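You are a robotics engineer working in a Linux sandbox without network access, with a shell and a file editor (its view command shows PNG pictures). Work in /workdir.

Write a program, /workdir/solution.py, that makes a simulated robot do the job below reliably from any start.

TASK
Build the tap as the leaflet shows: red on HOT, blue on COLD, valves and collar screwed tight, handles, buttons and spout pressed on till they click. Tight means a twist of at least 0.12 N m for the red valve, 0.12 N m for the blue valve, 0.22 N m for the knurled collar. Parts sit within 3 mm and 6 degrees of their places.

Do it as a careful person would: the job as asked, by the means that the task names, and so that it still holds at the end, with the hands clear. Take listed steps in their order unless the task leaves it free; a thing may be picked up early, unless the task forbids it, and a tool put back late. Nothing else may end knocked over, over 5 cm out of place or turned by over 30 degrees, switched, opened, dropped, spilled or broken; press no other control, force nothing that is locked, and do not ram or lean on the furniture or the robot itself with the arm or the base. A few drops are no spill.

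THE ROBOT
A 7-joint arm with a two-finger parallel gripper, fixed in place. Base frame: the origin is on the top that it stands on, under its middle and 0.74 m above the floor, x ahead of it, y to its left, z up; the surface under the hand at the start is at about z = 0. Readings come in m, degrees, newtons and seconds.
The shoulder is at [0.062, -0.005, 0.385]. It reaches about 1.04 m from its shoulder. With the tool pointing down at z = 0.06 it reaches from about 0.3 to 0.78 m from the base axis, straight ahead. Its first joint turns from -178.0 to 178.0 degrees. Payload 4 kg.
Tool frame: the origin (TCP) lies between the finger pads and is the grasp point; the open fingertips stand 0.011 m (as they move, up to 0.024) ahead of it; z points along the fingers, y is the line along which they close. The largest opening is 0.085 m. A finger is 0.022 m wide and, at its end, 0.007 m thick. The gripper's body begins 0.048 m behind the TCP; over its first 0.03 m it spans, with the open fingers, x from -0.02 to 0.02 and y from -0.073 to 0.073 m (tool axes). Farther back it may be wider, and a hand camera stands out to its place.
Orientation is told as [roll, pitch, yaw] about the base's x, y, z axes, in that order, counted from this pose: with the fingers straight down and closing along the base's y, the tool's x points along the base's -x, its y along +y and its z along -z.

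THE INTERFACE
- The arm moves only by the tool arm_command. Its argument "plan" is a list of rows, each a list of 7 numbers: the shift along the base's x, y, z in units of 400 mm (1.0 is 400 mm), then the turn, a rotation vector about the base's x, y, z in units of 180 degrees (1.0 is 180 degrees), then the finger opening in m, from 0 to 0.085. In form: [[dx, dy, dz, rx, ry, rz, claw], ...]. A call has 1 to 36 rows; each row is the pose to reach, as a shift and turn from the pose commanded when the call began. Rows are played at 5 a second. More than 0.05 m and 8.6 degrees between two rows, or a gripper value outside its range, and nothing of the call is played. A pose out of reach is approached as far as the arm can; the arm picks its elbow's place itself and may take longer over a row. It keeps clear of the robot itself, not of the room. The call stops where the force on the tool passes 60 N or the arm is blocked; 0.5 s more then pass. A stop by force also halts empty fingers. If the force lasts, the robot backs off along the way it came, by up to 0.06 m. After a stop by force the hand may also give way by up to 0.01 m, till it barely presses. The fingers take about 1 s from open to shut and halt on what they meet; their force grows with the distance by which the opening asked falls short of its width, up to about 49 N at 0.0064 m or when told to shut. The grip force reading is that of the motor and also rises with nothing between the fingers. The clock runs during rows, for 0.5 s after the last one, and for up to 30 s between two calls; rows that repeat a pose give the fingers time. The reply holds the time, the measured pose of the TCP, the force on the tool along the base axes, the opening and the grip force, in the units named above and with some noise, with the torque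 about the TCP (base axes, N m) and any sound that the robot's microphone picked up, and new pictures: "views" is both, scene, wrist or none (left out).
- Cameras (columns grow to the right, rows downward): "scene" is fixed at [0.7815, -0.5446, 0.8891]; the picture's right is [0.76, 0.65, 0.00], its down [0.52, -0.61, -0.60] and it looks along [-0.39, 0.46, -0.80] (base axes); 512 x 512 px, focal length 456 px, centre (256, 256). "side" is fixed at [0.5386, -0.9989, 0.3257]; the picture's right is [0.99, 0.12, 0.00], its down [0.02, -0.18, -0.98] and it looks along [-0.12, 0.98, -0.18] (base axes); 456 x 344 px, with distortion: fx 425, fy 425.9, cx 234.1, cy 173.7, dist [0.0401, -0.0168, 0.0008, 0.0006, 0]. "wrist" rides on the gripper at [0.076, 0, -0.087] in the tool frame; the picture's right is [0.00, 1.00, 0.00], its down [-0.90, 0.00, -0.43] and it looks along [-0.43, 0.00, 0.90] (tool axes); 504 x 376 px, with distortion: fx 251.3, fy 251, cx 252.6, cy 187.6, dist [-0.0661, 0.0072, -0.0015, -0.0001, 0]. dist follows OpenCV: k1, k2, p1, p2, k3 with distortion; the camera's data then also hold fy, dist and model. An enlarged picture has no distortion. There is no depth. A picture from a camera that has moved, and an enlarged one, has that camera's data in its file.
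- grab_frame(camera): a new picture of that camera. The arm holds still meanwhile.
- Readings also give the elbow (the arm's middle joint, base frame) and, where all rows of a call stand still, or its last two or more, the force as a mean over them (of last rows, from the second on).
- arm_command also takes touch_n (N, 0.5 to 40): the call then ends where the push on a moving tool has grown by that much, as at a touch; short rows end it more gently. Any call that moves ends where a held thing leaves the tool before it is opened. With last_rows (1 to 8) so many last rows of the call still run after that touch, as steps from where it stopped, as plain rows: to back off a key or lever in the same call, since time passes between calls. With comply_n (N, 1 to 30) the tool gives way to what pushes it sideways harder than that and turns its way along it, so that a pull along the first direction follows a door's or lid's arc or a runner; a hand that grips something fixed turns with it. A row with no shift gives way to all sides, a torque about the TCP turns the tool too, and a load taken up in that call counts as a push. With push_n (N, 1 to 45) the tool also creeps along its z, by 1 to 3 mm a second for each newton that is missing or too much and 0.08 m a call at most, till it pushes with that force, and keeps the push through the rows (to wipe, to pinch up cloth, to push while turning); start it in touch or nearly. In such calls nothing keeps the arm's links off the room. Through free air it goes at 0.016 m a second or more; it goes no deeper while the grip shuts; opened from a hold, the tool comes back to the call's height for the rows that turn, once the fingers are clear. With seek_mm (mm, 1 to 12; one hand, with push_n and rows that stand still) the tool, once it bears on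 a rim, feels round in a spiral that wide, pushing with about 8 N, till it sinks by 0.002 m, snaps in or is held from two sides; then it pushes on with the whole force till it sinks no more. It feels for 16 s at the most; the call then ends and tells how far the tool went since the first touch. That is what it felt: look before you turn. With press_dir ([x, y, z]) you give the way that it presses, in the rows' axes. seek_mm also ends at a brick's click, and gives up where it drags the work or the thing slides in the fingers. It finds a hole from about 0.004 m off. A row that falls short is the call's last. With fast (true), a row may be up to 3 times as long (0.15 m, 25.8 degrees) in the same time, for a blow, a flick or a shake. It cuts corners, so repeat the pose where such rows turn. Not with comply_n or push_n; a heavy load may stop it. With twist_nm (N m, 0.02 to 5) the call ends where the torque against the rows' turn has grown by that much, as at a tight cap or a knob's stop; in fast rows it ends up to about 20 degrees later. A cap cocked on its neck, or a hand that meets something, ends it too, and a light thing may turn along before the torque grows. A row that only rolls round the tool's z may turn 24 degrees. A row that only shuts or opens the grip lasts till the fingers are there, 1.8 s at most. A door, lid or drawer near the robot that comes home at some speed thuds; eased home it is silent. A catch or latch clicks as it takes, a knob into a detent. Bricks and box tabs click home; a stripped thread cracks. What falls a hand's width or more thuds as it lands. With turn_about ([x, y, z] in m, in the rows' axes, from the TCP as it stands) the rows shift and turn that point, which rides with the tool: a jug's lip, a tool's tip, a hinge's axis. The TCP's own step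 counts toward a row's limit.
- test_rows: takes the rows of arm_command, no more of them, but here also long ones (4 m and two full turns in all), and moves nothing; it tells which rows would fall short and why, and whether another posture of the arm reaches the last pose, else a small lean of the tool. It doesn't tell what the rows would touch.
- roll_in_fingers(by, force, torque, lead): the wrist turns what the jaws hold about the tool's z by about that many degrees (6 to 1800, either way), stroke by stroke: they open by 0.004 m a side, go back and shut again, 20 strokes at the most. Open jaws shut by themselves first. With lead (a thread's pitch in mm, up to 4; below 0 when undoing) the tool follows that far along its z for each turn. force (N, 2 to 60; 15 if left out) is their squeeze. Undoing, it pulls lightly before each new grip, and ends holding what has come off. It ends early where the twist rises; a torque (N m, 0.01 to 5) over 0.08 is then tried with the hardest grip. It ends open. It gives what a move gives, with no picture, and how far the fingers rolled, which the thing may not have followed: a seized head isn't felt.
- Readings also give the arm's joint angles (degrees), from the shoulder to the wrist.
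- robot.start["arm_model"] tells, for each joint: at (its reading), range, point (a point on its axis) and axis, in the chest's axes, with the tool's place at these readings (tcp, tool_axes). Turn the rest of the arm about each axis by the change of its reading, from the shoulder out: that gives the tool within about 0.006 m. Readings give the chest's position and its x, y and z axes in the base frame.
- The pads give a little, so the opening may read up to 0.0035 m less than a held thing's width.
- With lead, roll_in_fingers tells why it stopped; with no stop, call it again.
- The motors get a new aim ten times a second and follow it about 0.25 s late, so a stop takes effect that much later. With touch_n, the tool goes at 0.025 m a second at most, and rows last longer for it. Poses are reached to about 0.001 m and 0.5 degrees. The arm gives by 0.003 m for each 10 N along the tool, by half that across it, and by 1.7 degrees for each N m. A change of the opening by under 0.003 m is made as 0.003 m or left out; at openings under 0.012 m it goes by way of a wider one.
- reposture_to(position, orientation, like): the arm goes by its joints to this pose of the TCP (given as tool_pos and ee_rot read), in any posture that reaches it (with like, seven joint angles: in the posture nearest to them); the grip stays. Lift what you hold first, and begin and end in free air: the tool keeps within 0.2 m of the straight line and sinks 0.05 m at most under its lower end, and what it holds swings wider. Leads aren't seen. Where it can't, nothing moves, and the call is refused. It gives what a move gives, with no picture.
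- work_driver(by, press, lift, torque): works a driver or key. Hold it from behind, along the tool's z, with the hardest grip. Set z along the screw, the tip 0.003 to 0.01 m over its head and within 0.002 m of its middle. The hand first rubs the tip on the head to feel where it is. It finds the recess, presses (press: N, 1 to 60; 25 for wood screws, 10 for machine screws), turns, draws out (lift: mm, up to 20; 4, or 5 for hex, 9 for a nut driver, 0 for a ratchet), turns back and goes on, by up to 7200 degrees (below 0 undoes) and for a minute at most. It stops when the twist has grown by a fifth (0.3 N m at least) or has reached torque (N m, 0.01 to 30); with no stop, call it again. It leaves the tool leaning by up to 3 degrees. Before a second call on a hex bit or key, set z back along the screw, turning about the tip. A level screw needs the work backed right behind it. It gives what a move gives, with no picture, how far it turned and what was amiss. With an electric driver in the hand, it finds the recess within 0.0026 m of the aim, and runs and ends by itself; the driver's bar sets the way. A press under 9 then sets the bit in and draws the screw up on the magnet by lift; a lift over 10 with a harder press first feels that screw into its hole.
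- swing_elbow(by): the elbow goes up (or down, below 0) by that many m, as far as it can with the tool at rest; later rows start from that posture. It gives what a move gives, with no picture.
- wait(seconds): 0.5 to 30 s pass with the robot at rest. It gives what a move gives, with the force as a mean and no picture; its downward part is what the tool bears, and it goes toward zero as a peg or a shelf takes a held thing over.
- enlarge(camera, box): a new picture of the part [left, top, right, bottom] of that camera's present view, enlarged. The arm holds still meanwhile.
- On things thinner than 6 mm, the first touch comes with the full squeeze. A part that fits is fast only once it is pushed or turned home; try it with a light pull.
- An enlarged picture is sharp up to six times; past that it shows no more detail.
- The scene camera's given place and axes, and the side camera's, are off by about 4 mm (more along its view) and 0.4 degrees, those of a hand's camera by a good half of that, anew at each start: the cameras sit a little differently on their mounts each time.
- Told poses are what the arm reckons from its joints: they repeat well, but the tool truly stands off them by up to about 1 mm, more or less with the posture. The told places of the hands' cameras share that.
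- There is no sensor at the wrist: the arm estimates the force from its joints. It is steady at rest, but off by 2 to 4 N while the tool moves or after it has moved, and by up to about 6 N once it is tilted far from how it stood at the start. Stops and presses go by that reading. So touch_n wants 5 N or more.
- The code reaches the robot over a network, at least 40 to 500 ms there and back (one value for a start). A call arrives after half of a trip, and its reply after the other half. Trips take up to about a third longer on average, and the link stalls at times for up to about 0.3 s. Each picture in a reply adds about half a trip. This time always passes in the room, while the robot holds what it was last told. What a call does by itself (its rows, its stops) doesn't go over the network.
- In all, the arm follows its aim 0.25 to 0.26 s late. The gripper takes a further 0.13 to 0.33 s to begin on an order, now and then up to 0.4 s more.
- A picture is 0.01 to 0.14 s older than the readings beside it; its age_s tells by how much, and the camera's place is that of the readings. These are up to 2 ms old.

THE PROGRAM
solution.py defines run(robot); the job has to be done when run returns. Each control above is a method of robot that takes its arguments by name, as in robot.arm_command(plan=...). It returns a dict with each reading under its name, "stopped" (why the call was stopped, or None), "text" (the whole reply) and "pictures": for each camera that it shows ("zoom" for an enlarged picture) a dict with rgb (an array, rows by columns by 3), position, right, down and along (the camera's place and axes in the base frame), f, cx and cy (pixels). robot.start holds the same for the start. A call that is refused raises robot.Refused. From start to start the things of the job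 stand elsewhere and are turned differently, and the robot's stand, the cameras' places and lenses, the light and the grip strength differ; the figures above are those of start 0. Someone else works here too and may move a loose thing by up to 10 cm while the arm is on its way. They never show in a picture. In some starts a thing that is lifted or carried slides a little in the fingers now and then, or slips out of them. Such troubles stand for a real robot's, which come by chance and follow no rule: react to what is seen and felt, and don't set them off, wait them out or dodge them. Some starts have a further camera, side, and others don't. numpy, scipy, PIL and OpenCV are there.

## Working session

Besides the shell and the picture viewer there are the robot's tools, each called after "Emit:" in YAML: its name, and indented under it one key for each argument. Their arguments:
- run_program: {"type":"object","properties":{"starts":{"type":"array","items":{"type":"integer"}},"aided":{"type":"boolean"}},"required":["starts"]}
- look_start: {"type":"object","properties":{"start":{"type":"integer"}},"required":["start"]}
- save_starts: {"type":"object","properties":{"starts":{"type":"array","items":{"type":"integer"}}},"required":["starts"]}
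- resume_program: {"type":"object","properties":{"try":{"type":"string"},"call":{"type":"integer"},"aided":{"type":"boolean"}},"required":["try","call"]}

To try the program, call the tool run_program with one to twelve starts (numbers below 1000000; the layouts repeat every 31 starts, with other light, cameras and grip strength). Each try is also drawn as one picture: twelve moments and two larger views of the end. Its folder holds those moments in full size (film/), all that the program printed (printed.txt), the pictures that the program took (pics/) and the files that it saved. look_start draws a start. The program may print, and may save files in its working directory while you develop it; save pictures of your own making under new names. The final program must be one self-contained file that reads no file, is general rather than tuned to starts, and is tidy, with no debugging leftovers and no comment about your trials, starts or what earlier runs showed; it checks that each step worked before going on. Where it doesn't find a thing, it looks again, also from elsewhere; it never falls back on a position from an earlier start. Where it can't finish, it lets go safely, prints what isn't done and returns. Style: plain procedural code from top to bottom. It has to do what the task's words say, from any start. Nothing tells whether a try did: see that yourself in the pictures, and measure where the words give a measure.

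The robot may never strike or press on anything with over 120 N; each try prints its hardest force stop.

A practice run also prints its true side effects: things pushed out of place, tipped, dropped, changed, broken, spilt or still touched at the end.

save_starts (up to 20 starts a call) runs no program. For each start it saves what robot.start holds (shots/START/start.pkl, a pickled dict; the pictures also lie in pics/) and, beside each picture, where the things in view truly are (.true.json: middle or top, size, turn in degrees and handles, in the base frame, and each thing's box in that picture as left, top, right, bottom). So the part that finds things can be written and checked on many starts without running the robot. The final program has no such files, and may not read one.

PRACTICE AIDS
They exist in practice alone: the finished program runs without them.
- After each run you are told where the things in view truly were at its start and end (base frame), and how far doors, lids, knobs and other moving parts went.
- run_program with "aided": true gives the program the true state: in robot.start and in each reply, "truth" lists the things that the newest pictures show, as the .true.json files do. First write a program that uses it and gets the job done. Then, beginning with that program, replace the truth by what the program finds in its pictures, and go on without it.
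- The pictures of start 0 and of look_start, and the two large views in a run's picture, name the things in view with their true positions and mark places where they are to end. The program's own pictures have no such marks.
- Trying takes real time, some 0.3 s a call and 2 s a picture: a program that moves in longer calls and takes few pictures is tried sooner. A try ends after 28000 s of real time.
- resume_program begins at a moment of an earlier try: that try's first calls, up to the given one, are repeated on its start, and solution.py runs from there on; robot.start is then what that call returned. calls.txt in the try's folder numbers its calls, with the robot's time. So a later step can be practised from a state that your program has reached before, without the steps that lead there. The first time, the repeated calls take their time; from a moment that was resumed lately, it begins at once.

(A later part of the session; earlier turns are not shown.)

View /tmp/a.png

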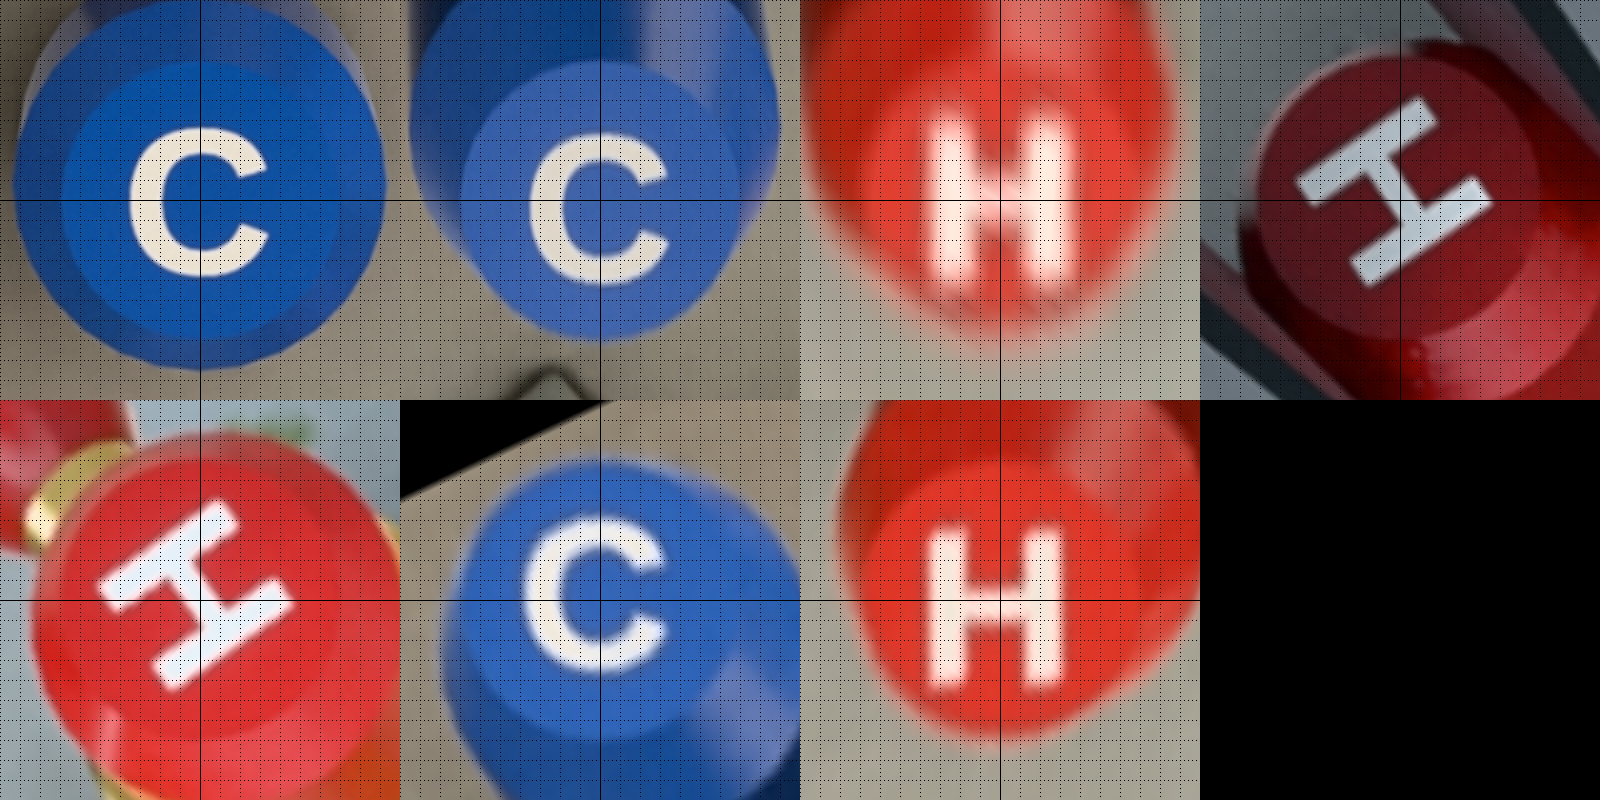

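```bash
cd /workdir; ls -la . src dev runs | head -120; cat src/a_geo.py
```

```text
.:
total 40
drwxr-xr-x  8 agent agent 4096 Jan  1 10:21 .
drwxr-xr-x 22 root  root  4096 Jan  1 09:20 ..
drwxr-xr-x  2 agent agent 4096 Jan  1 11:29 dev
drwxr-xr-x  2 agent agent 4096 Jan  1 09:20 pics
drwxr-xr-x 15 agent agent 4096 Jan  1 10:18 runs
drwxr-xr-x 18 agent agent 4096 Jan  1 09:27 shots
-rw-r--r--  1 agent agent 5275 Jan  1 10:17 solution.py
drwxr-xr-x  2 agent agent 4096 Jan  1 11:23 src
drwxr-xr-x  3 agent agent 4096 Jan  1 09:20 start0

dev:
total 160
drwxr-xr-x 2 agent agent 4096 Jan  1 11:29 .
drwxr-xr-x 8 agent agent 4096 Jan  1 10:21 ..
-rw-r--r-- 1 agent agent 2494 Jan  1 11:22 L.py
-rw-r--r-- 1 agent agent  767 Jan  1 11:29 b1.py
-rw-r--r-- 1 agent agent 1656 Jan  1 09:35 ba0.py
-rw-r--r-- 1 agent agent 2211 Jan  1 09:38 ba1.py
-rw-r--r-- 1 agent agent 3577 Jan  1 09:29 base.py
-rw-r--r-- 1 agent agent  929 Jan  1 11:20 c1.py
-rw-r--r-- 1 agent agent  472 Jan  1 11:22 c2.py
-rw-r--r-- 1 agent agent 1293 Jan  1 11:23 c3.py
-rw-r--r-- 1 agent agent 2163 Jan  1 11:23 c4.py
-rw-r--r-- 1 agent agent  176 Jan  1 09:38 cal0.npy
-rw-r--r-- 1 agent agent  842 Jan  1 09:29 e1.py
-rw-r--r-- 1 agent agent 1219 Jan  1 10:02 e10.py
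-rw-r--r-- 1 agent agent 2037 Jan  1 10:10 e11.py
-rw-r--r-- 1 agent agent 1698 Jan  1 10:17 e12.py
-rw-r--r-- 1 agent agent 1320 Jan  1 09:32 e2.py
-rw-r--r-- 1 agent agent 1177 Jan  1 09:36 e3.py
-rw-r--r-- 1 agent agent 1276 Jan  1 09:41 e4.py
-rw-r--r-- 1 agent agent  475 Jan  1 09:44 e5.py
-rw-r--r-- 1 agent agent 1955 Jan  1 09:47 e6.py
-rw-r--r-- 1 agent agent 1065 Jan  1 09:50 e7.py
-rw-r--r-- 1 agent agent  748 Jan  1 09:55 e8.py
-rw-r--r-- 1 agent agent  768 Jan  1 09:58 e9.py
-rw-r--r-- 1 agent agent 2763 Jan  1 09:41 edg.py
-rw-r--r-- 1 agent agent 1053 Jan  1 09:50 ex.py
-rw-r--r-- 1 agent agent 1022 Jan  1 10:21 f1.py
-rw-r--r-- 1 agent agent 2922 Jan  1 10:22 f2.py
-rw-r--r-- 1 agent agent 1344 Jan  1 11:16 f3.py
-rw-r--r-- 1 agent agent 1936 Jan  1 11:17 f4.py
-rw-r--r-- 1 agent agent  977 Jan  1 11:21 f5.py
-rw-r--r-- 1 agent agent 1148 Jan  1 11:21 f6.py
-rw-r--r-- 1 agent agent 1374 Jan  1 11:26 k1.py
-rwxr-xr-x 1 agent agent   65 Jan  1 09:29 mk.sh
-rw-r--r-- 1 agent agent  405 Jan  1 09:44 pr.py
-rw-r--r-- 1 agent agent 1993 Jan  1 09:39 prof.py
-rw-r--r-- 1 agent agent 3929 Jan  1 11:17 shp.py
-rw-r--r-- 1 agent agent  535 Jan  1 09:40 tr.py
-rw-r--r-- 1 agent agent  863 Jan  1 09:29 ut.py
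-rw-r--r-- 1 agent agent  222 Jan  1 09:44 zz.py

runs:
total 60
drwxr-xr-x 15 agent agent 4096 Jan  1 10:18 .
drwxr-xr-x  8 agent agent 4096 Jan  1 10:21 ..
drwxr-xr-x  4 agent agent 4096 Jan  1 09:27 002_start0
drwxr-xr-x  4 agent agent 4096 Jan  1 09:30 003_start0
drwxr-xr-x  4 agent agent 4096 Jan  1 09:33 004_start0
drwxr-xr-x  4 agent agent 4096 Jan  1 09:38 005_start0
drwxr-xr-x  4 agent agent 4096 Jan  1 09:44 006_start2
drwxr-xr-x  4 agent agent 4096 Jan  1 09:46 007_start2
drwxr-xr-x  4 agent agent 4096 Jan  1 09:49 008_start2
drwxr-xr-x  4 agent agent 4096 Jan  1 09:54 009_start2
drwxr-xr-x  4 agent agent 4096 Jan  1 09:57 010_start2
drwxr-xr-x  4 agent agent 4096 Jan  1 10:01 011_start2
drwxr-xr-x  4 agent agent 4096 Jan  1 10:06 012_start2
drwxr-xr-x  4 agent agent 4096 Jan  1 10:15 013_start2
drwxr-xr-x  4 agent agent 4096 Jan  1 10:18 014_start0

src:
total 40
drwxr-xr-x 2 agent agent  4096 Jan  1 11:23 .
drwxr-xr-x 8 agent agent  4096 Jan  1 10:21 ..
-rw-r--r-- 1 agent agent  8544 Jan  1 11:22 a_geo.py
-rw-r--r-- 1 agent agent 12446 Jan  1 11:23 b_see.py
-rw-r--r-- 1 agent agent  2721 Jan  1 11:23 c_things.py
"""Assemble the kitchen tap as its leaflet shows.

Shapes are given in mm; everything else is in m and degrees. A pose is a 4 x 4 matrix.
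The tap's frame has its origin on the table under the middle column, x towards COLD and
y away from the labels. A part's frame has z along its axis, from the end that goes in first.
"""
import itertools
import math
from types import SimpleNamespace

import cv2
import numpy as np
from numpy.lib.stride_tricks import sliding_window_view
from scipy.spatial.transform import Rotation

MM = 0.001
X, Y, Z = np.eye(3)


# ---------------------------------------------------------------- poses

def shift(*vector):
    pose = np.eye(4)
    pose[:3, 3] = np.ravel(vector)
    return pose


def turn(axis, degrees):
    pose = np.eye(4)
    pose[:3, :3] = cv2.Rodrigues(np.asarray(axis, float) * math.radians(degrees))[0]
    return pose


def inverse(pose):
    return np.linalg.inv(pose)


def carry(pose, points):
    return np.asarray(points) @ pose[:3, :3].T + pose[:3, 3]


def norm(vectors):
    return np.linalg.norm(vectors, axis=-1)


def unit(vectors):
    return vectors / (norm(vectors)[..., None] + 1e-15)


def angle_between(a, b):
    return math.degrees(math.acos(np.clip(unit(a) @ unit(b), -1, 1)))


def turn_between(start, end):
    """Rotation vector, in degrees about the base axes, from one pose to another."""
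    return Rotation.from_matrix(end[:3, :3] @ start[:3, :3].T).as_rotvec(degrees=True)


def heading(vector):
    return math.degrees(math.atan2(vector[1], vector[0]))


def wrapped(degrees, period=360):
    return (degrees + period / 2) % period - period / 2


def ramp(values, low, high):
    return np.clip((values - low) / (high - low), 0, 1)


# ---------------------------------------------------------------- shapes

BRASS, RED, BLUE, WHITE, WOOD, PAPER, BACKGROUND, PLAIN = range(8)


def skin(rings, paints):
    """Mesh of quadrilaterals over a stack of closed rings, with one paint for each band."""
    a = np.asarray(rings) * MM
    b = np.roll(a, -1, axis=1)
    faces = np.stack([a[:-1], b[:-1], b[1:], a[1:]], axis=2)
    normals = unit(np.cross(b[1:] - a[:-1], a[1:] - b[:-1]))
    paint = np.repeat(np.array(paints)[:, None], a.shape[1], axis=1)
    edges = np.concatenate([np.stack([a[1:-1], b[1:-1]], 2), np.stack([a[:-1], a[1:]], 2)])
    sides = np.concatenate([np.stack([normals[:-1], normals[1:]], 2),
                            np.stack([normals, np.roll(normals, 1, axis=1)], 2)])
    sharp = (sides[:, :, 0] * sides[:, :, 1]).sum(-1) < 0.82
    sharp[:len(a) - 2] |= paint[:-1] != paint[1:]
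    return {'faces': faces.reshape(-1, 4, 3), 'normals': normals.reshape(-1, 3), 'paint': paint.ravel(),
            'edges': edges.reshape(-1, 2, 3), 'sides': sides.reshape(-1, 2, 3), 'sharp': sharp.ravel()}


def circle(facets):
    angles = np.linspace(0, 2 * math.pi, facets, endpoint=False)
    return np.c_[np.cos(angles), np.sin(angles), 0 * angles]


def turned(profile, facets):
    """Solid of revolution; a profile point is (radius, height, paint from there on)."""
    return skin([circle(facets) * r + Z * z for r, z, _ in profile], [p[2] for p in profile[:-1]])


def block(x, y, z, paint):
    corners = np.array([[x[0], y[0], 0], [x[1], y[0], 0], [x[1], y[1], 0], [x[0], y[1], 0]], float)
    middle = corners * 0 + corners.mean(0)
    return skin([middle + Z * z[0], corners + Z * z[0], corners + Z * z[1], middle + Z * z[1]], [paint] * 3)


def placed(mesh, pose):
    return dict(mesh, faces=carry(pose, mesh['faces']), edges=carry(pose, mesh['edges']),
                normals=mesh['normals'] @ pose[:3, :3].T, sides=mesh['sides'] @ pose[:3, :3].T)


def joined(*meshes):
    return {key: np.concatenate([mesh[key] for mesh in meshes]) for key in meshes[0]}


def surface_points(mesh, spacing):
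    points = []
    for a, b, c, d in mesh['faces']:
        s = np.linspace(0, 1, 2 + int(max(norm(b - a), norm(c - d)) / spacing))[:, None, None]
        t = np.linspace(0, 1, 2 + int(max(norm(d - a), norm(c - b)) / spacing))[None, :, None]
        points.append(((a + (b - a) * s) * (1 - t) + (d + (c - d) * s) * t).reshape(-1, 3))
    points = np.concatenate(points)
    return points[np.unique(np.round(points / (0.7 * spacing)), axis=0, return_index=True)[1]]


def painted(paint, *points):
    return [(r, z, paint) for r, z in points]


def valve_mesh(colour, facets):
    barrel = painted(colour, (0, 0), (8, 0), (9.4, 1.5)) + painted(BRASS, (9.4, 6), (9.4, 20))
    hexagon = painted(BRASS, (0, 20), (13.85, 20), (13.85, 30), (0, 30))
    stem = painted(colour, (9.4, 30), (9.4, 32.5)) + painted(BRASS, (3.9, 32.5), (3.9, 54.9), (2.6, 56), (0, 56))
    return joined(turned(barrel, facets), turned(hexagon, 6), turned(stem, facets))


def shroud_mesh(_, facets):
    outside = painted(BRASS, (4.9, 16), (15, 16), (15, 0), (18.5, 0), (18.5, 13.8), (17.5, 14.5), (17.5, 19.2),
                      (17.1, 20))
    return turned(outside + painted(PLAIN, (4.9, 20), (4.9, 16)), facets)


def handle_mesh(colour, facets):
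    hub = (painted(PLAIN, (0, 12), (4.3, 12)) + painted(colour, (4.3, 0), (11, 0))
           + painted(BRASS, (11, 5.6), (11, 21.1), (10.55, 22), (6.9, 22), (6.3, 20.5), (6.3, 15), (0, 15)))
    arm = painted(BRASS, (4.15, 10.3)) + painted(colour, (4.15, 19.1), (5.85, 22.25), (5.85, 26), (2.85, 29), (0, 29))
    arms = [placed(turned(arm, facets // 2), turn(Z, yaw) @ shift(0, 0, 14 * MM) @ turn(Y, 90))
            for yaw in range(0, 360, 90)]
    return joined(turned(hub, facets), *arms)


def button_mesh(colour, facets):
    peg = painted(PLAIN, (0, 0), (4.8, 0), (5.7, 1))
    return turned(peg + painted(colour, (5.7, 5.4), (9.46, 5.4), (9.46, 13.4), (7, 16), (0, 16)), facets)


def liner_mesh(_, facets):
    outside = painted(WHITE, (10.8, 0), (12.9, 0), (12.9, 22.6), (16, 22.6), (16, 31.2), (12.1, 31.2))
    return turned(outside + painted(PLAIN, (10.8, 30.15), (10.8, 0)), facets)


def collar_mesh(_, facets):
    outside = painted(BRASS, (11, 21), (17.5, 21), (17.5, 0), (21.4, 0), (21.4, 23.6), (20.8, 24.2), (12.2, 24.2))
    return turned(outside + painted(PLAIN, (11, 22.9), (11, 21)), facets)


def spout_line(length):
    """Pose on the spout's centre line, so many mm from its foot; the nozzle is towards -y."""
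    bent = np.clip(length - 95.5, 0, 50 * math.pi)
    return (shift(0, -50 * MM, min(length, 95.5) * MM) @ turn(X, math.degrees(bent / 50))
            @ shift(0, 50 * MM, max(length - 95.5 - bent, 0) * MM))


def spout_mesh(_, facets):
    leg = [(10.4, s) for s in range(2, 90, 12)]
    bend = [(10.4, s) for s in np.linspace(95.5, 95.5 + 50 * math.pi, facets)]
    profile = [(0, 0), (9, 0)] + leg + bend + [(10.4, 260.5), (12, 260.5), (12, 273.5), (0, 273.5)]
    rings = [carry(spout_line(s), circle(facets) * r * MM) / MM for r, s in profile]
    return skin(rings, [BRASS] * (len(rings) - 1))


def column_mesh(x, facets):
    side = [(26, 20), (26, 24), (18.45, 29), (18.45, 68.8), (18, 70), (11.25, 70), (10.05, 68.7), (10.05, 50)]
    middle = [(20, 20), (20, 69.3), (19.4, 70), (17.1, 70), (17.1, 80.8), (16.3, 82), (14.2, 82), (13, 81), (13, 50)]
    return placed(turned(painted(BRASS, (0, 20), *(side if x else middle), (0, 50)), facets), shift(x * MM, 0, 0))


def body_mesh(facets):
    pipes = [placed(turned(painted(BRASS, (9, 18), (9, 73)), facets), shift(0, 0, 35 * MM) @ turn(Y, side))
             for side in (-90, 90)]
    return joined(*pipes, *[column_mesh(x, facets) for x in (-90, 0, 90)])


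def labels_mesh():
    labels = [(block(x, (-45, -31), (20, 20.2), colour), block(x, (-50.2, -50), (5, 15), colour))
              for x, colour in (((-112, -68), RED), ((68, 112), BLUE))]
    return joined(*itertools.chain(*labels))


def wood_mesh(length, width, height):
    """A wooden block with the two tabs that bolt it to the table."""
    tabs = [block(sorted([side * length / 2, side * (length / 2 + 21)]), (-11, 11), (0, 4), PLAIN) for side in (-1, 1)]
    return joined(block((-length / 2, length / 2), (-width / 2, width / 2), (0, height), WOOD), *tabs)


def leaflet_mesh():
    """A leaning sheet, ruled into panels, on a flat foot."""
    panels = [block((x, x + 81), (-0.5, 0), z, PAPER) for x in np.arange(-202.5, 200, 81) for z in ((9, 141), (141, 273))]
    sheet = joined(block((-210, 210), (0, 2), (0, 304), PAPER), *panels)
    return joined(placed(sheet, shift(0, -96 * MM, 0) @ turn(X, -30)), block((-210, 210), (-90, 96), (0, 2), PLAIN))


def middle_of(mesh):
    return (mesh['faces'].min((0, 1)) + mesh['faces'].max((0, 1))) / 2
```

```bash
cd /workdir; cat src/b_see.py; cat src/c_things.py
```

```text
# ---------------------------------------------------------------- pictures

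def camera_pose(picture):
    pose = shift(picture['position'])
    axes = np.array([picture['right'], picture['down'], picture['along']], float).T
    pose[:3, :3] = Rotation.from_matrix(axes).as_matrix()
    return pose


def pixels(view, points):
    local = carry(inverse(view.pose), points)
    return view.f * local[..., :2] / np.maximum(local[..., 2:], 1e-3) + view.centre


def rays(view, uv):
    return np.c_[(uv - view.centre) / view.f, np.ones(len(uv))]


def on_level(view, uv, height):
    way = rays(view, uv) @ view.pose[:3, :3].T
    return view.pose[:3, 3] + way * (height - view.pose[2, 3]) / np.minimum(way[:, 2:], -1e-3)


def in_picture(view, uv, border=0):
    return ((uv >= border) & (uv < np.array(view.rgb.shape[1::-1]) - border)).all(-1)


def gradient_tensor(rgb):
    smooth = cv2.GaussianBlur(rgb.astype(np.float32), (0, 0), 0.9)
    gx, gy = cv2.Sobel(smooth, -1, 1, 0) / 8, cv2.Sobel(smooth, -1, 0, 1) / 8
    return np.dstack([(gx * gx - gy * gy).sum(2), 2 * (gx * gy).sum(2)])


def cast(view, mesh, uv):
    """Depth and paint of the mesh's nearest face at each pixel."""
    local = placed(mesh, inverse(view.pose))
    reach = (local['normals'] * local['faces'][:, 0]).sum(1)
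    corners = view.f * local['faces'][..., :2] / np.maximum(local['faces'][..., 2:], 1e-3) + view.centre
    keep = (reach < 0) & (corners.max(1) >= uv.min(0)).all(1) & (corners.min(1) <= uv.max(0)).all(1)
    corners, span = corners[keep], np.roll(corners[keep], -1, axis=1) - corners[keep]
    lines = np.stack([span[..., 1], -span[..., 0],
                      span[..., 0] * corners[..., 1] - span[..., 1] * corners[..., 0]], 0).transpose(2, 0, 1)
    inside = (np.c_[uv, np.ones(len(uv))] @ lines >= -1e-6).all(0)
    slope = rays(view, uv) @ local['normals'][keep].T
    depth = np.c_[np.where(inside, reach[keep] / np.minimum(slope, -1e-9), np.inf), np.full(len(uv), 1e3)]
    return depth.min(1), np.append(local['paint'][keep], BACKGROUND)[depth.argmin(1)]


def contour(view, mesh, spacing, cover=None):
    """Points on the edges of a mesh that the camera can see, and their normals in the picture."""
    edges = mesh['edges']
    facing = np.einsum('eij,ej->ei', mesh['sides'], view.pose[:3, 3] - edges.mean(1)) > 0
    edges = edges[np.where(mesh['sharp'], facing.any(1), facing[:, 0] != facing[:, 1])]
    ends = pixels(view, edges)
    run = np.append(0, np.cumsum(np.minimum(norm(ends[:, 1] - ends[:, 0]), 1000)))
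    along = np.interp(np.arange(spacing / 2, run[-1], spacing), run, np.arange(len(run)))
    index = along.astype(int)
    points = edges[index, 0] + (edges[index, 1] - edges[index, 0]) * (along - index)[:, None]
    normals = unit(ends[index, 1] - ends[index, 0])[:, ::-1] * [1, -1]
    uv = pixels(view, points)
    seen = in_picture(view, uv, 3)
    if seen.any():
        depth = cast(view, joined(mesh, cover) if cover else mesh, uv[seen])[0]
        seen[seen] = carry(inverse(view.pose), points[seen])[:, 2] < depth + 0.4 * MM
    return points[seen], normals[seen]


def edge_offsets(view, uv, normals, width):
    """For each contour point, how far along its normal the picture has an edge, and how surely."""
    steps = np.arange(-int(2.5 * width) - 2, int(2.5 * width) + 3)
    at = (uv[:, None] + normals[:, None] * steps[:, None] - 0.5).astype(np.float32)
    tensor = cv2.remap(view.tensor, at, None, cv2.INTER_LINEAR)
    nx, ny = normals[:, :1], normals[:, 1:]
    aligned = tensor[..., 0] * (nx * nx - ny * ny) + tensor[..., 1] * 2 * nx * ny
    strength = np.sqrt(np.maximum(aligned, 0))
    before, here, after = strength[:, :-2], strength[:, 1:-1], strength[:, 2:]
    peak = (here > before) & (here >= after) & (aligned > 0.7 * norm(tensor))[:, 1:-1]
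    offsets = steps[1:-1] + np.clip(0.5 * (before - after) / np.minimum(before + after - 2 * here, -1e-6), -1, 1)
    weights = peak * ramp(here, view.grain, 3 * view.grain) * np.exp(-0.5 * (offsets / width) ** 2)
    return (weights * offsets).sum(1) / (weights.sum(1) + 1e-9), weights.max(1)


def fit(views, mesh, pose, play, start=2 * MM, axes=np.eye(4), cover=None):
    """Move a mesh till its edges lie on those in the pictures.

    play is how far it may be off: three shifts and three turns, along the given axes.
    Returns the pose and the share of its contour that was found.
    """
    scale = np.array(play) * np.repeat([1, math.pi / 180], 3)
    middle = middle_of(mesh)
    moved = np.zeros(6)
    for blur in np.geomspace(start, 0.15 * MM, 6):
        outlines = [contour(view, placed(mesh, pose), 4, cover) for view in views]
        outlines = [(view, carry(inverse(pose), points), normals)
                    for view, (points, normals) in zip(views, outlines) if len(points) > 10]
        if not outlines:
            return pose, 0.0
        for _ in range(4):
            pivot = carry(pose, middle)
            matrix, target, found = np.eye(6), -moved, []
            for view, points, normals in outlines:
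                points = carry(pose, points)
                uv, depth = pixels(view, points), carry(inverse(view.pose), points)[:, 2:]
                width = max(blur * view.f / depth.mean(), 1.0)
                offsets, weights = edge_offsets(view, uv, normals, width)
                push = np.c_[normals * view.f, -((uv - view.centre) * normals).sum(1)] / depth @ view.pose[:3, :3].T
                rows = np.c_[push @ axes[:3, :3], np.cross(points - pivot, push) @ axes[:3, :3]] * scale / width
                matrix, target = matrix + 0.1 * (rows.T * weights) @ rows, target + 0.1 * (rows.T * weights) @ offsets / width
                found.append(weights)
            step = np.linalg.solve(matrix, target)
            moved = moved + step
            slide, spin = (step * scale).reshape(2, 3) @ axes[:3, :3].T
            pose = shift(pivot + slide) @ turn(spin, 180 / math.pi) @ shift(-pivot) @ pose
    return pose, float(np.concatenate(found).mean())


def new_view(picture, pose, grey):
    tensor = gradient_tensor(picture['rgb'])
    grain = max(1.5, 2.5 * math.sqrt(np.percentile(norm(tensor), 30)))
    return SimpleNamespace(rgb=picture['rgb'], pose=pose, f=picture['f'], tensor=tensor, grain=grain, grey=grey,
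                           centre=np.array([picture['cx'], picture['cy']], float), layers={},
                           clear=np.ones(tensor.shape[:2], np.float32))


def common_colour(rgb):
    return np.median(np.log(rgb[rgb.max(2) > 70] + 12.0), axis=0)


def hide(view, mesh, border):
    """Mark what a mesh covers in the picture, and so many pixels round it, as telling nothing."""
    local = placed(mesh, inverse(view.pose))
    front = ((local['normals'] * local['faces'][:, 0]).sum(1) < 0) & (local['faces'][..., 2] > 0.01).all(1)
    covered = np.zeros(view.clear.shape, np.uint8)
    for corners in np.round(8 * pixels(view, mesh['faces'][front]) - 4).astype(np.int32):
        cv2.fillConvexPoly(covered, corners, 1, shift=3)
    view.clear[cv2.dilate(covered, None, iterations=border) > 0] = 0


def evidence(rgb, grey):
    """Layers from -1 to 1: for each paint how far a pixel speaks for it, then the direction of edges."""
    r, g, b = np.moveaxis(np.log(rgb.astype(np.float32) + 12) - grey, 2, 0)
    lit = ramp(np.maximum(r, b), -1.6, -1.2)
    red, blue = lit * ramp(r - 1.25 * g + 0.25 * b, 0.2, 0.4), lit * ramp(b - r, 0.25, 0.55)
    warm = lit * ramp(r - b, 0.08, 0.24) * ramp(r - g, -0.03, 0.03) * (1 - red)
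    gold = warm * ramp(g - b, 0.25, 0.5)
    white = ramp(g - cv2.blur(g, (25, 25)), -0.03, 0.12) * (1 - warm)
    tensor = gradient_tensor(rgb)
    strength = np.sqrt(norm(tensor))
    edges = tensor * (ramp(strength, 2, 10) / (strength ** 2 + 1e-6))[..., None]
    printed = ramp(cv2.blur(ramp(strength, 3, 8), (7, 7)), 0.2, 0.6) * (1 - gold)
    paints = [warm + gold, 2 * red, 2 * blue, 2 * white, 2 * warm - gold, 2 * printed,
              np.maximum(2 - warm - gold - 2 * red - 2 * blue, 0), 1 + 0 * g]
    return np.dstack([np.dstack(paints) - 1, edges]).astype(np.float32)


def layers_at(view, point, step):
    """The picture's evidence at about one pixel for each step at that point, and its scale."""
    scale = min(1.0, 2 ** (round(2 * math.log2(norm(point - view.pose[:3, 3]) / (view.f * step))) / 2))
    if scale not in view.layers:
        view.layers[scale] = evidence(cv2.resize(view.rgb, None, fx=scale, fy=scale, interpolation=cv2.INTER_AREA),
                                      view.grey)
    clear = cv2.resize(view.clear, None, fx=scale, fy=scale, interpolation=cv2.INTER_AREA)
    return np.pad(view.layers[scale] * clear[..., None], ((1, 1), (1, 1), (0, 0))), scale


def paint_samples(view, mesh, count, cover=None):
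    """Points spread over what the camera sees of a mesh and just round it, with their paints."""
    corners = pixels(view, mesh['faces'].reshape(-1, 3))
    low, high = corners.min(0), corners.max(0)
    spacing = math.sqrt((high - low).prod() / count)
    grid = np.stack(np.meshgrid(*[np.arange(a - 1.5 * spacing, b + 2 * spacing, spacing)
                                  for a, b in zip(low, high)]), axis=-1)
    uv = grid.reshape(-1, 2)
    depth, paints = cast(view, mesh, uv)
    on = paints != BACKGROUND
    keep = cv2.dilate(on.reshape(grid.shape[:2]).astype(np.uint8), None, iterations=2).ravel() > 0
    depth[~on] = depth[on].max(initial=0.01)
    if cover:
        keep &= cast(view, cover, uv)[0] > depth
    keep &= paints != PLAIN
    return carry(view.pose, rays(view, uv) * depth[:, None])[keep], paints[keep]


def search(view, mesh, poses, step, reach):
    """Slide each pose over the table by up to reach; returns the score and pose of the best match."""
    layers, scale = layers_at(view, carry(poses[0], middle_of(mesh)), step)
    line = np.arange(-reach, reach + step / 2, step)
    slides = np.stack(np.meshgrid(line, line, 0), axis=-1).reshape(-1, 3)
    lens = np.array([[view.f * scale, 0, view.centre[0] * scale + 1], [0, view.f * scale, view.centre[1] * scale + 1],
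                     [0, 0, 1]]) @ view.pose[:3, :3].T
    best = (-1, poses[0])
    for pose in poses:
        shown = placed(mesh, pose)
        spots, paints = paint_samples(view, shown, 130)
        rim, normals = contour(view, shown, 2 / scale)
        if len(rim) < 8:
            continue
        points = np.concatenate([spots, rim]) - view.pose[:3, 3]
        u, v, w = (lens @ points.T).astype(np.float32)[..., None] + (lens @ slides.T).astype(np.float32)[:, None]
        cells = (np.clip(v / w, 0, len(layers) - 1).astype(int) * layers.shape[1]
                 + np.clip(u / w, 0, layers.shape[1] - 1).astype(int)) * layers.shape[2]
        weights = 1 / np.bincount(paints)[paints] / len(set(paints))
        colour = weights @ layers.take(cells[:len(spots)] + paints[:, None])
        nx, ny = normals.T
        edges = ((nx * nx - ny * ny) @ layers.take(cells[len(spots):] + 8)
                 + 2 * nx * ny @ layers.take(cells[len(spots):] + 9)) / len(rim)
        scores = (colour + edges) / 2
        if scores.max() > best[0]:
            best = (scores.max(), shift(slides[scores.argmax()]) @ pose)
    return best


def blobs(view, paint, height, step, spacing):
    """Places at that height, the strongest first, where the picture shows a paint."""
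    layers, scale = layers_at(view, on_level(view, np.array([view.rgb.shape[1::-1]]) / 2, height)[0], step)
    strength = cv2.GaussianBlur(np.maximum(layers[..., paint], 0), (0, 0), 1.5)
    rows, columns = np.nonzero(strength > 0.1)
    points = on_level(view, (np.c_[columns, rows] - 0.5) / scale, height)[np.argsort(-strength[rows, columns])]
    points, places = points[norm(points) < 1.15], []
    while len(points):
        places.append(points[0])
        points = points[norm(points - points[0]) > spacing]
    return places


def colour_match(view, mesh, cover=None):
    """From 0 to 1, how well the least fitting of a mesh's paints shows in the picture."""
    layers, scale = layers_at(view, middle_of(mesh), MM)
    spots, paints = paint_samples(view, mesh, 500, cover)
    uv = pixels(view, spots)
    seen = in_picture(view, uv, 1) & (paints != BACKGROUND)
    columns, rows = (uv[seen] * scale + 1).astype(int).T
    values, paints = layers[rows, columns, paints[seen]], paints[seen]
    return min([(1 + values[paints == p].mean()) / 2 for p in set(paints) if (paints == p).sum() > 5], default=0)


# ---------------------------------------------------------------- things

def resting(mesh, tilt, yaw):
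    """Pose of a mesh that is tipped by that much and rests with its middle over the origin."""
    pose = turn(Z, yaw) @ tilt @ shift(-middle_of(mesh))
    return shift(0, 0, -carry(pose, mesh['faces'])[..., 2].min()) @ pose


def new_thing(name, mesh, rough, paint, step, reach, rests):
    """step and reach tell how finely and how far round a patch of its paint a thing is looked for."""
    return SimpleNamespace(name=name, mesh=mesh, rough=rough, paint=paint, step=step * MM, reach=reach * MM, rests=rests,
                           points=surface_points(rough, min(step, 4) * MM), pose=None, doubt=0, fixed=False)


def new_part(kind, paint, x):
    make, step, reach, yaws, tilts = {
        'valve': (valve_mesh, 3, 33, range(0, 360, 15), [turn(X, 90) @ turn(Z, 30), turn(X, 0)]),
        'shroud': (shroud_mesh, 2.5, 20, [0], [turn(X, a) for a in (0, 90, 180)]),
        'handle': (handle_mesh, 3, 33, range(0, 90, 15), [turn(X, a) for a in (0, 180, 27, 153)]),
        'button': (button_mesh, 2, 12, [0], [turn(X, a) for a in (0, 90, 50, 180)]),
        'liner': (liner_mesh, 2.5, 20, [0], [turn(X, a) for a in (0, 82, 180)]),
        'collar': (collar_mesh, 2.5, 25, [0], [turn(X, a) for a in (0, 90, 180)]),
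        'spout': (spout_mesh, 5, 90, range(0, 360, 15), [turn(X, 3), turn(Y, 90), turn(Y, -90)])}[kind]
    name = {RED: 'red ', BLUE: 'blue '}.get(paint, '') + kind + {-90: ' on HOT', 0: '', 90: ' on COLD'}[x]
    mesh = make(paint, 32)
    part = new_thing(name, mesh, make(paint, 12), paint, step, reach, [resting(mesh, tilts[0], yaw) for yaw in yaws])
    part.kind, part.x = kind, x * MM
    part.tumbles = [resting(mesh, tilt, yaw) for tilt in tilts[1:]
                    for yaw in (yaws if abs(tilt[2, 2]) > 0.99 else range(0, 360, 20))]
    return part


def likeness(view, thing, pose, doubt, cover=None):
    """Fit a thing near that pose. Returns how like the picture it is, from 0 to 1, and the fitted pose."""
    pose, edges = fit([view], thing.mesh, pose, [doubt, doubt, MM, 1, 1, 5], doubt / 2, cover=cover)
    return min(edges, colour_match(view, placed(thing.mesh, pose), cover) + 0.15), pose


def spot(view, thing, rests, level=0.0):
    """The likeliest places of a thing in a picture, each with its score."""
    height = level + carry(rests[0], middle_of(thing.mesh))[2]
    places = blobs(view, thing.paint, height, thing.step, 0.8 * thing.reach)[:50]
    matches = [search(view, thing.rough, [shift(*place[:2], level) @ rest for rest in rests], thing.step, thing.reach)
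               for place in places]
    return sorted(matches, key=lambda match: -match[0])
```

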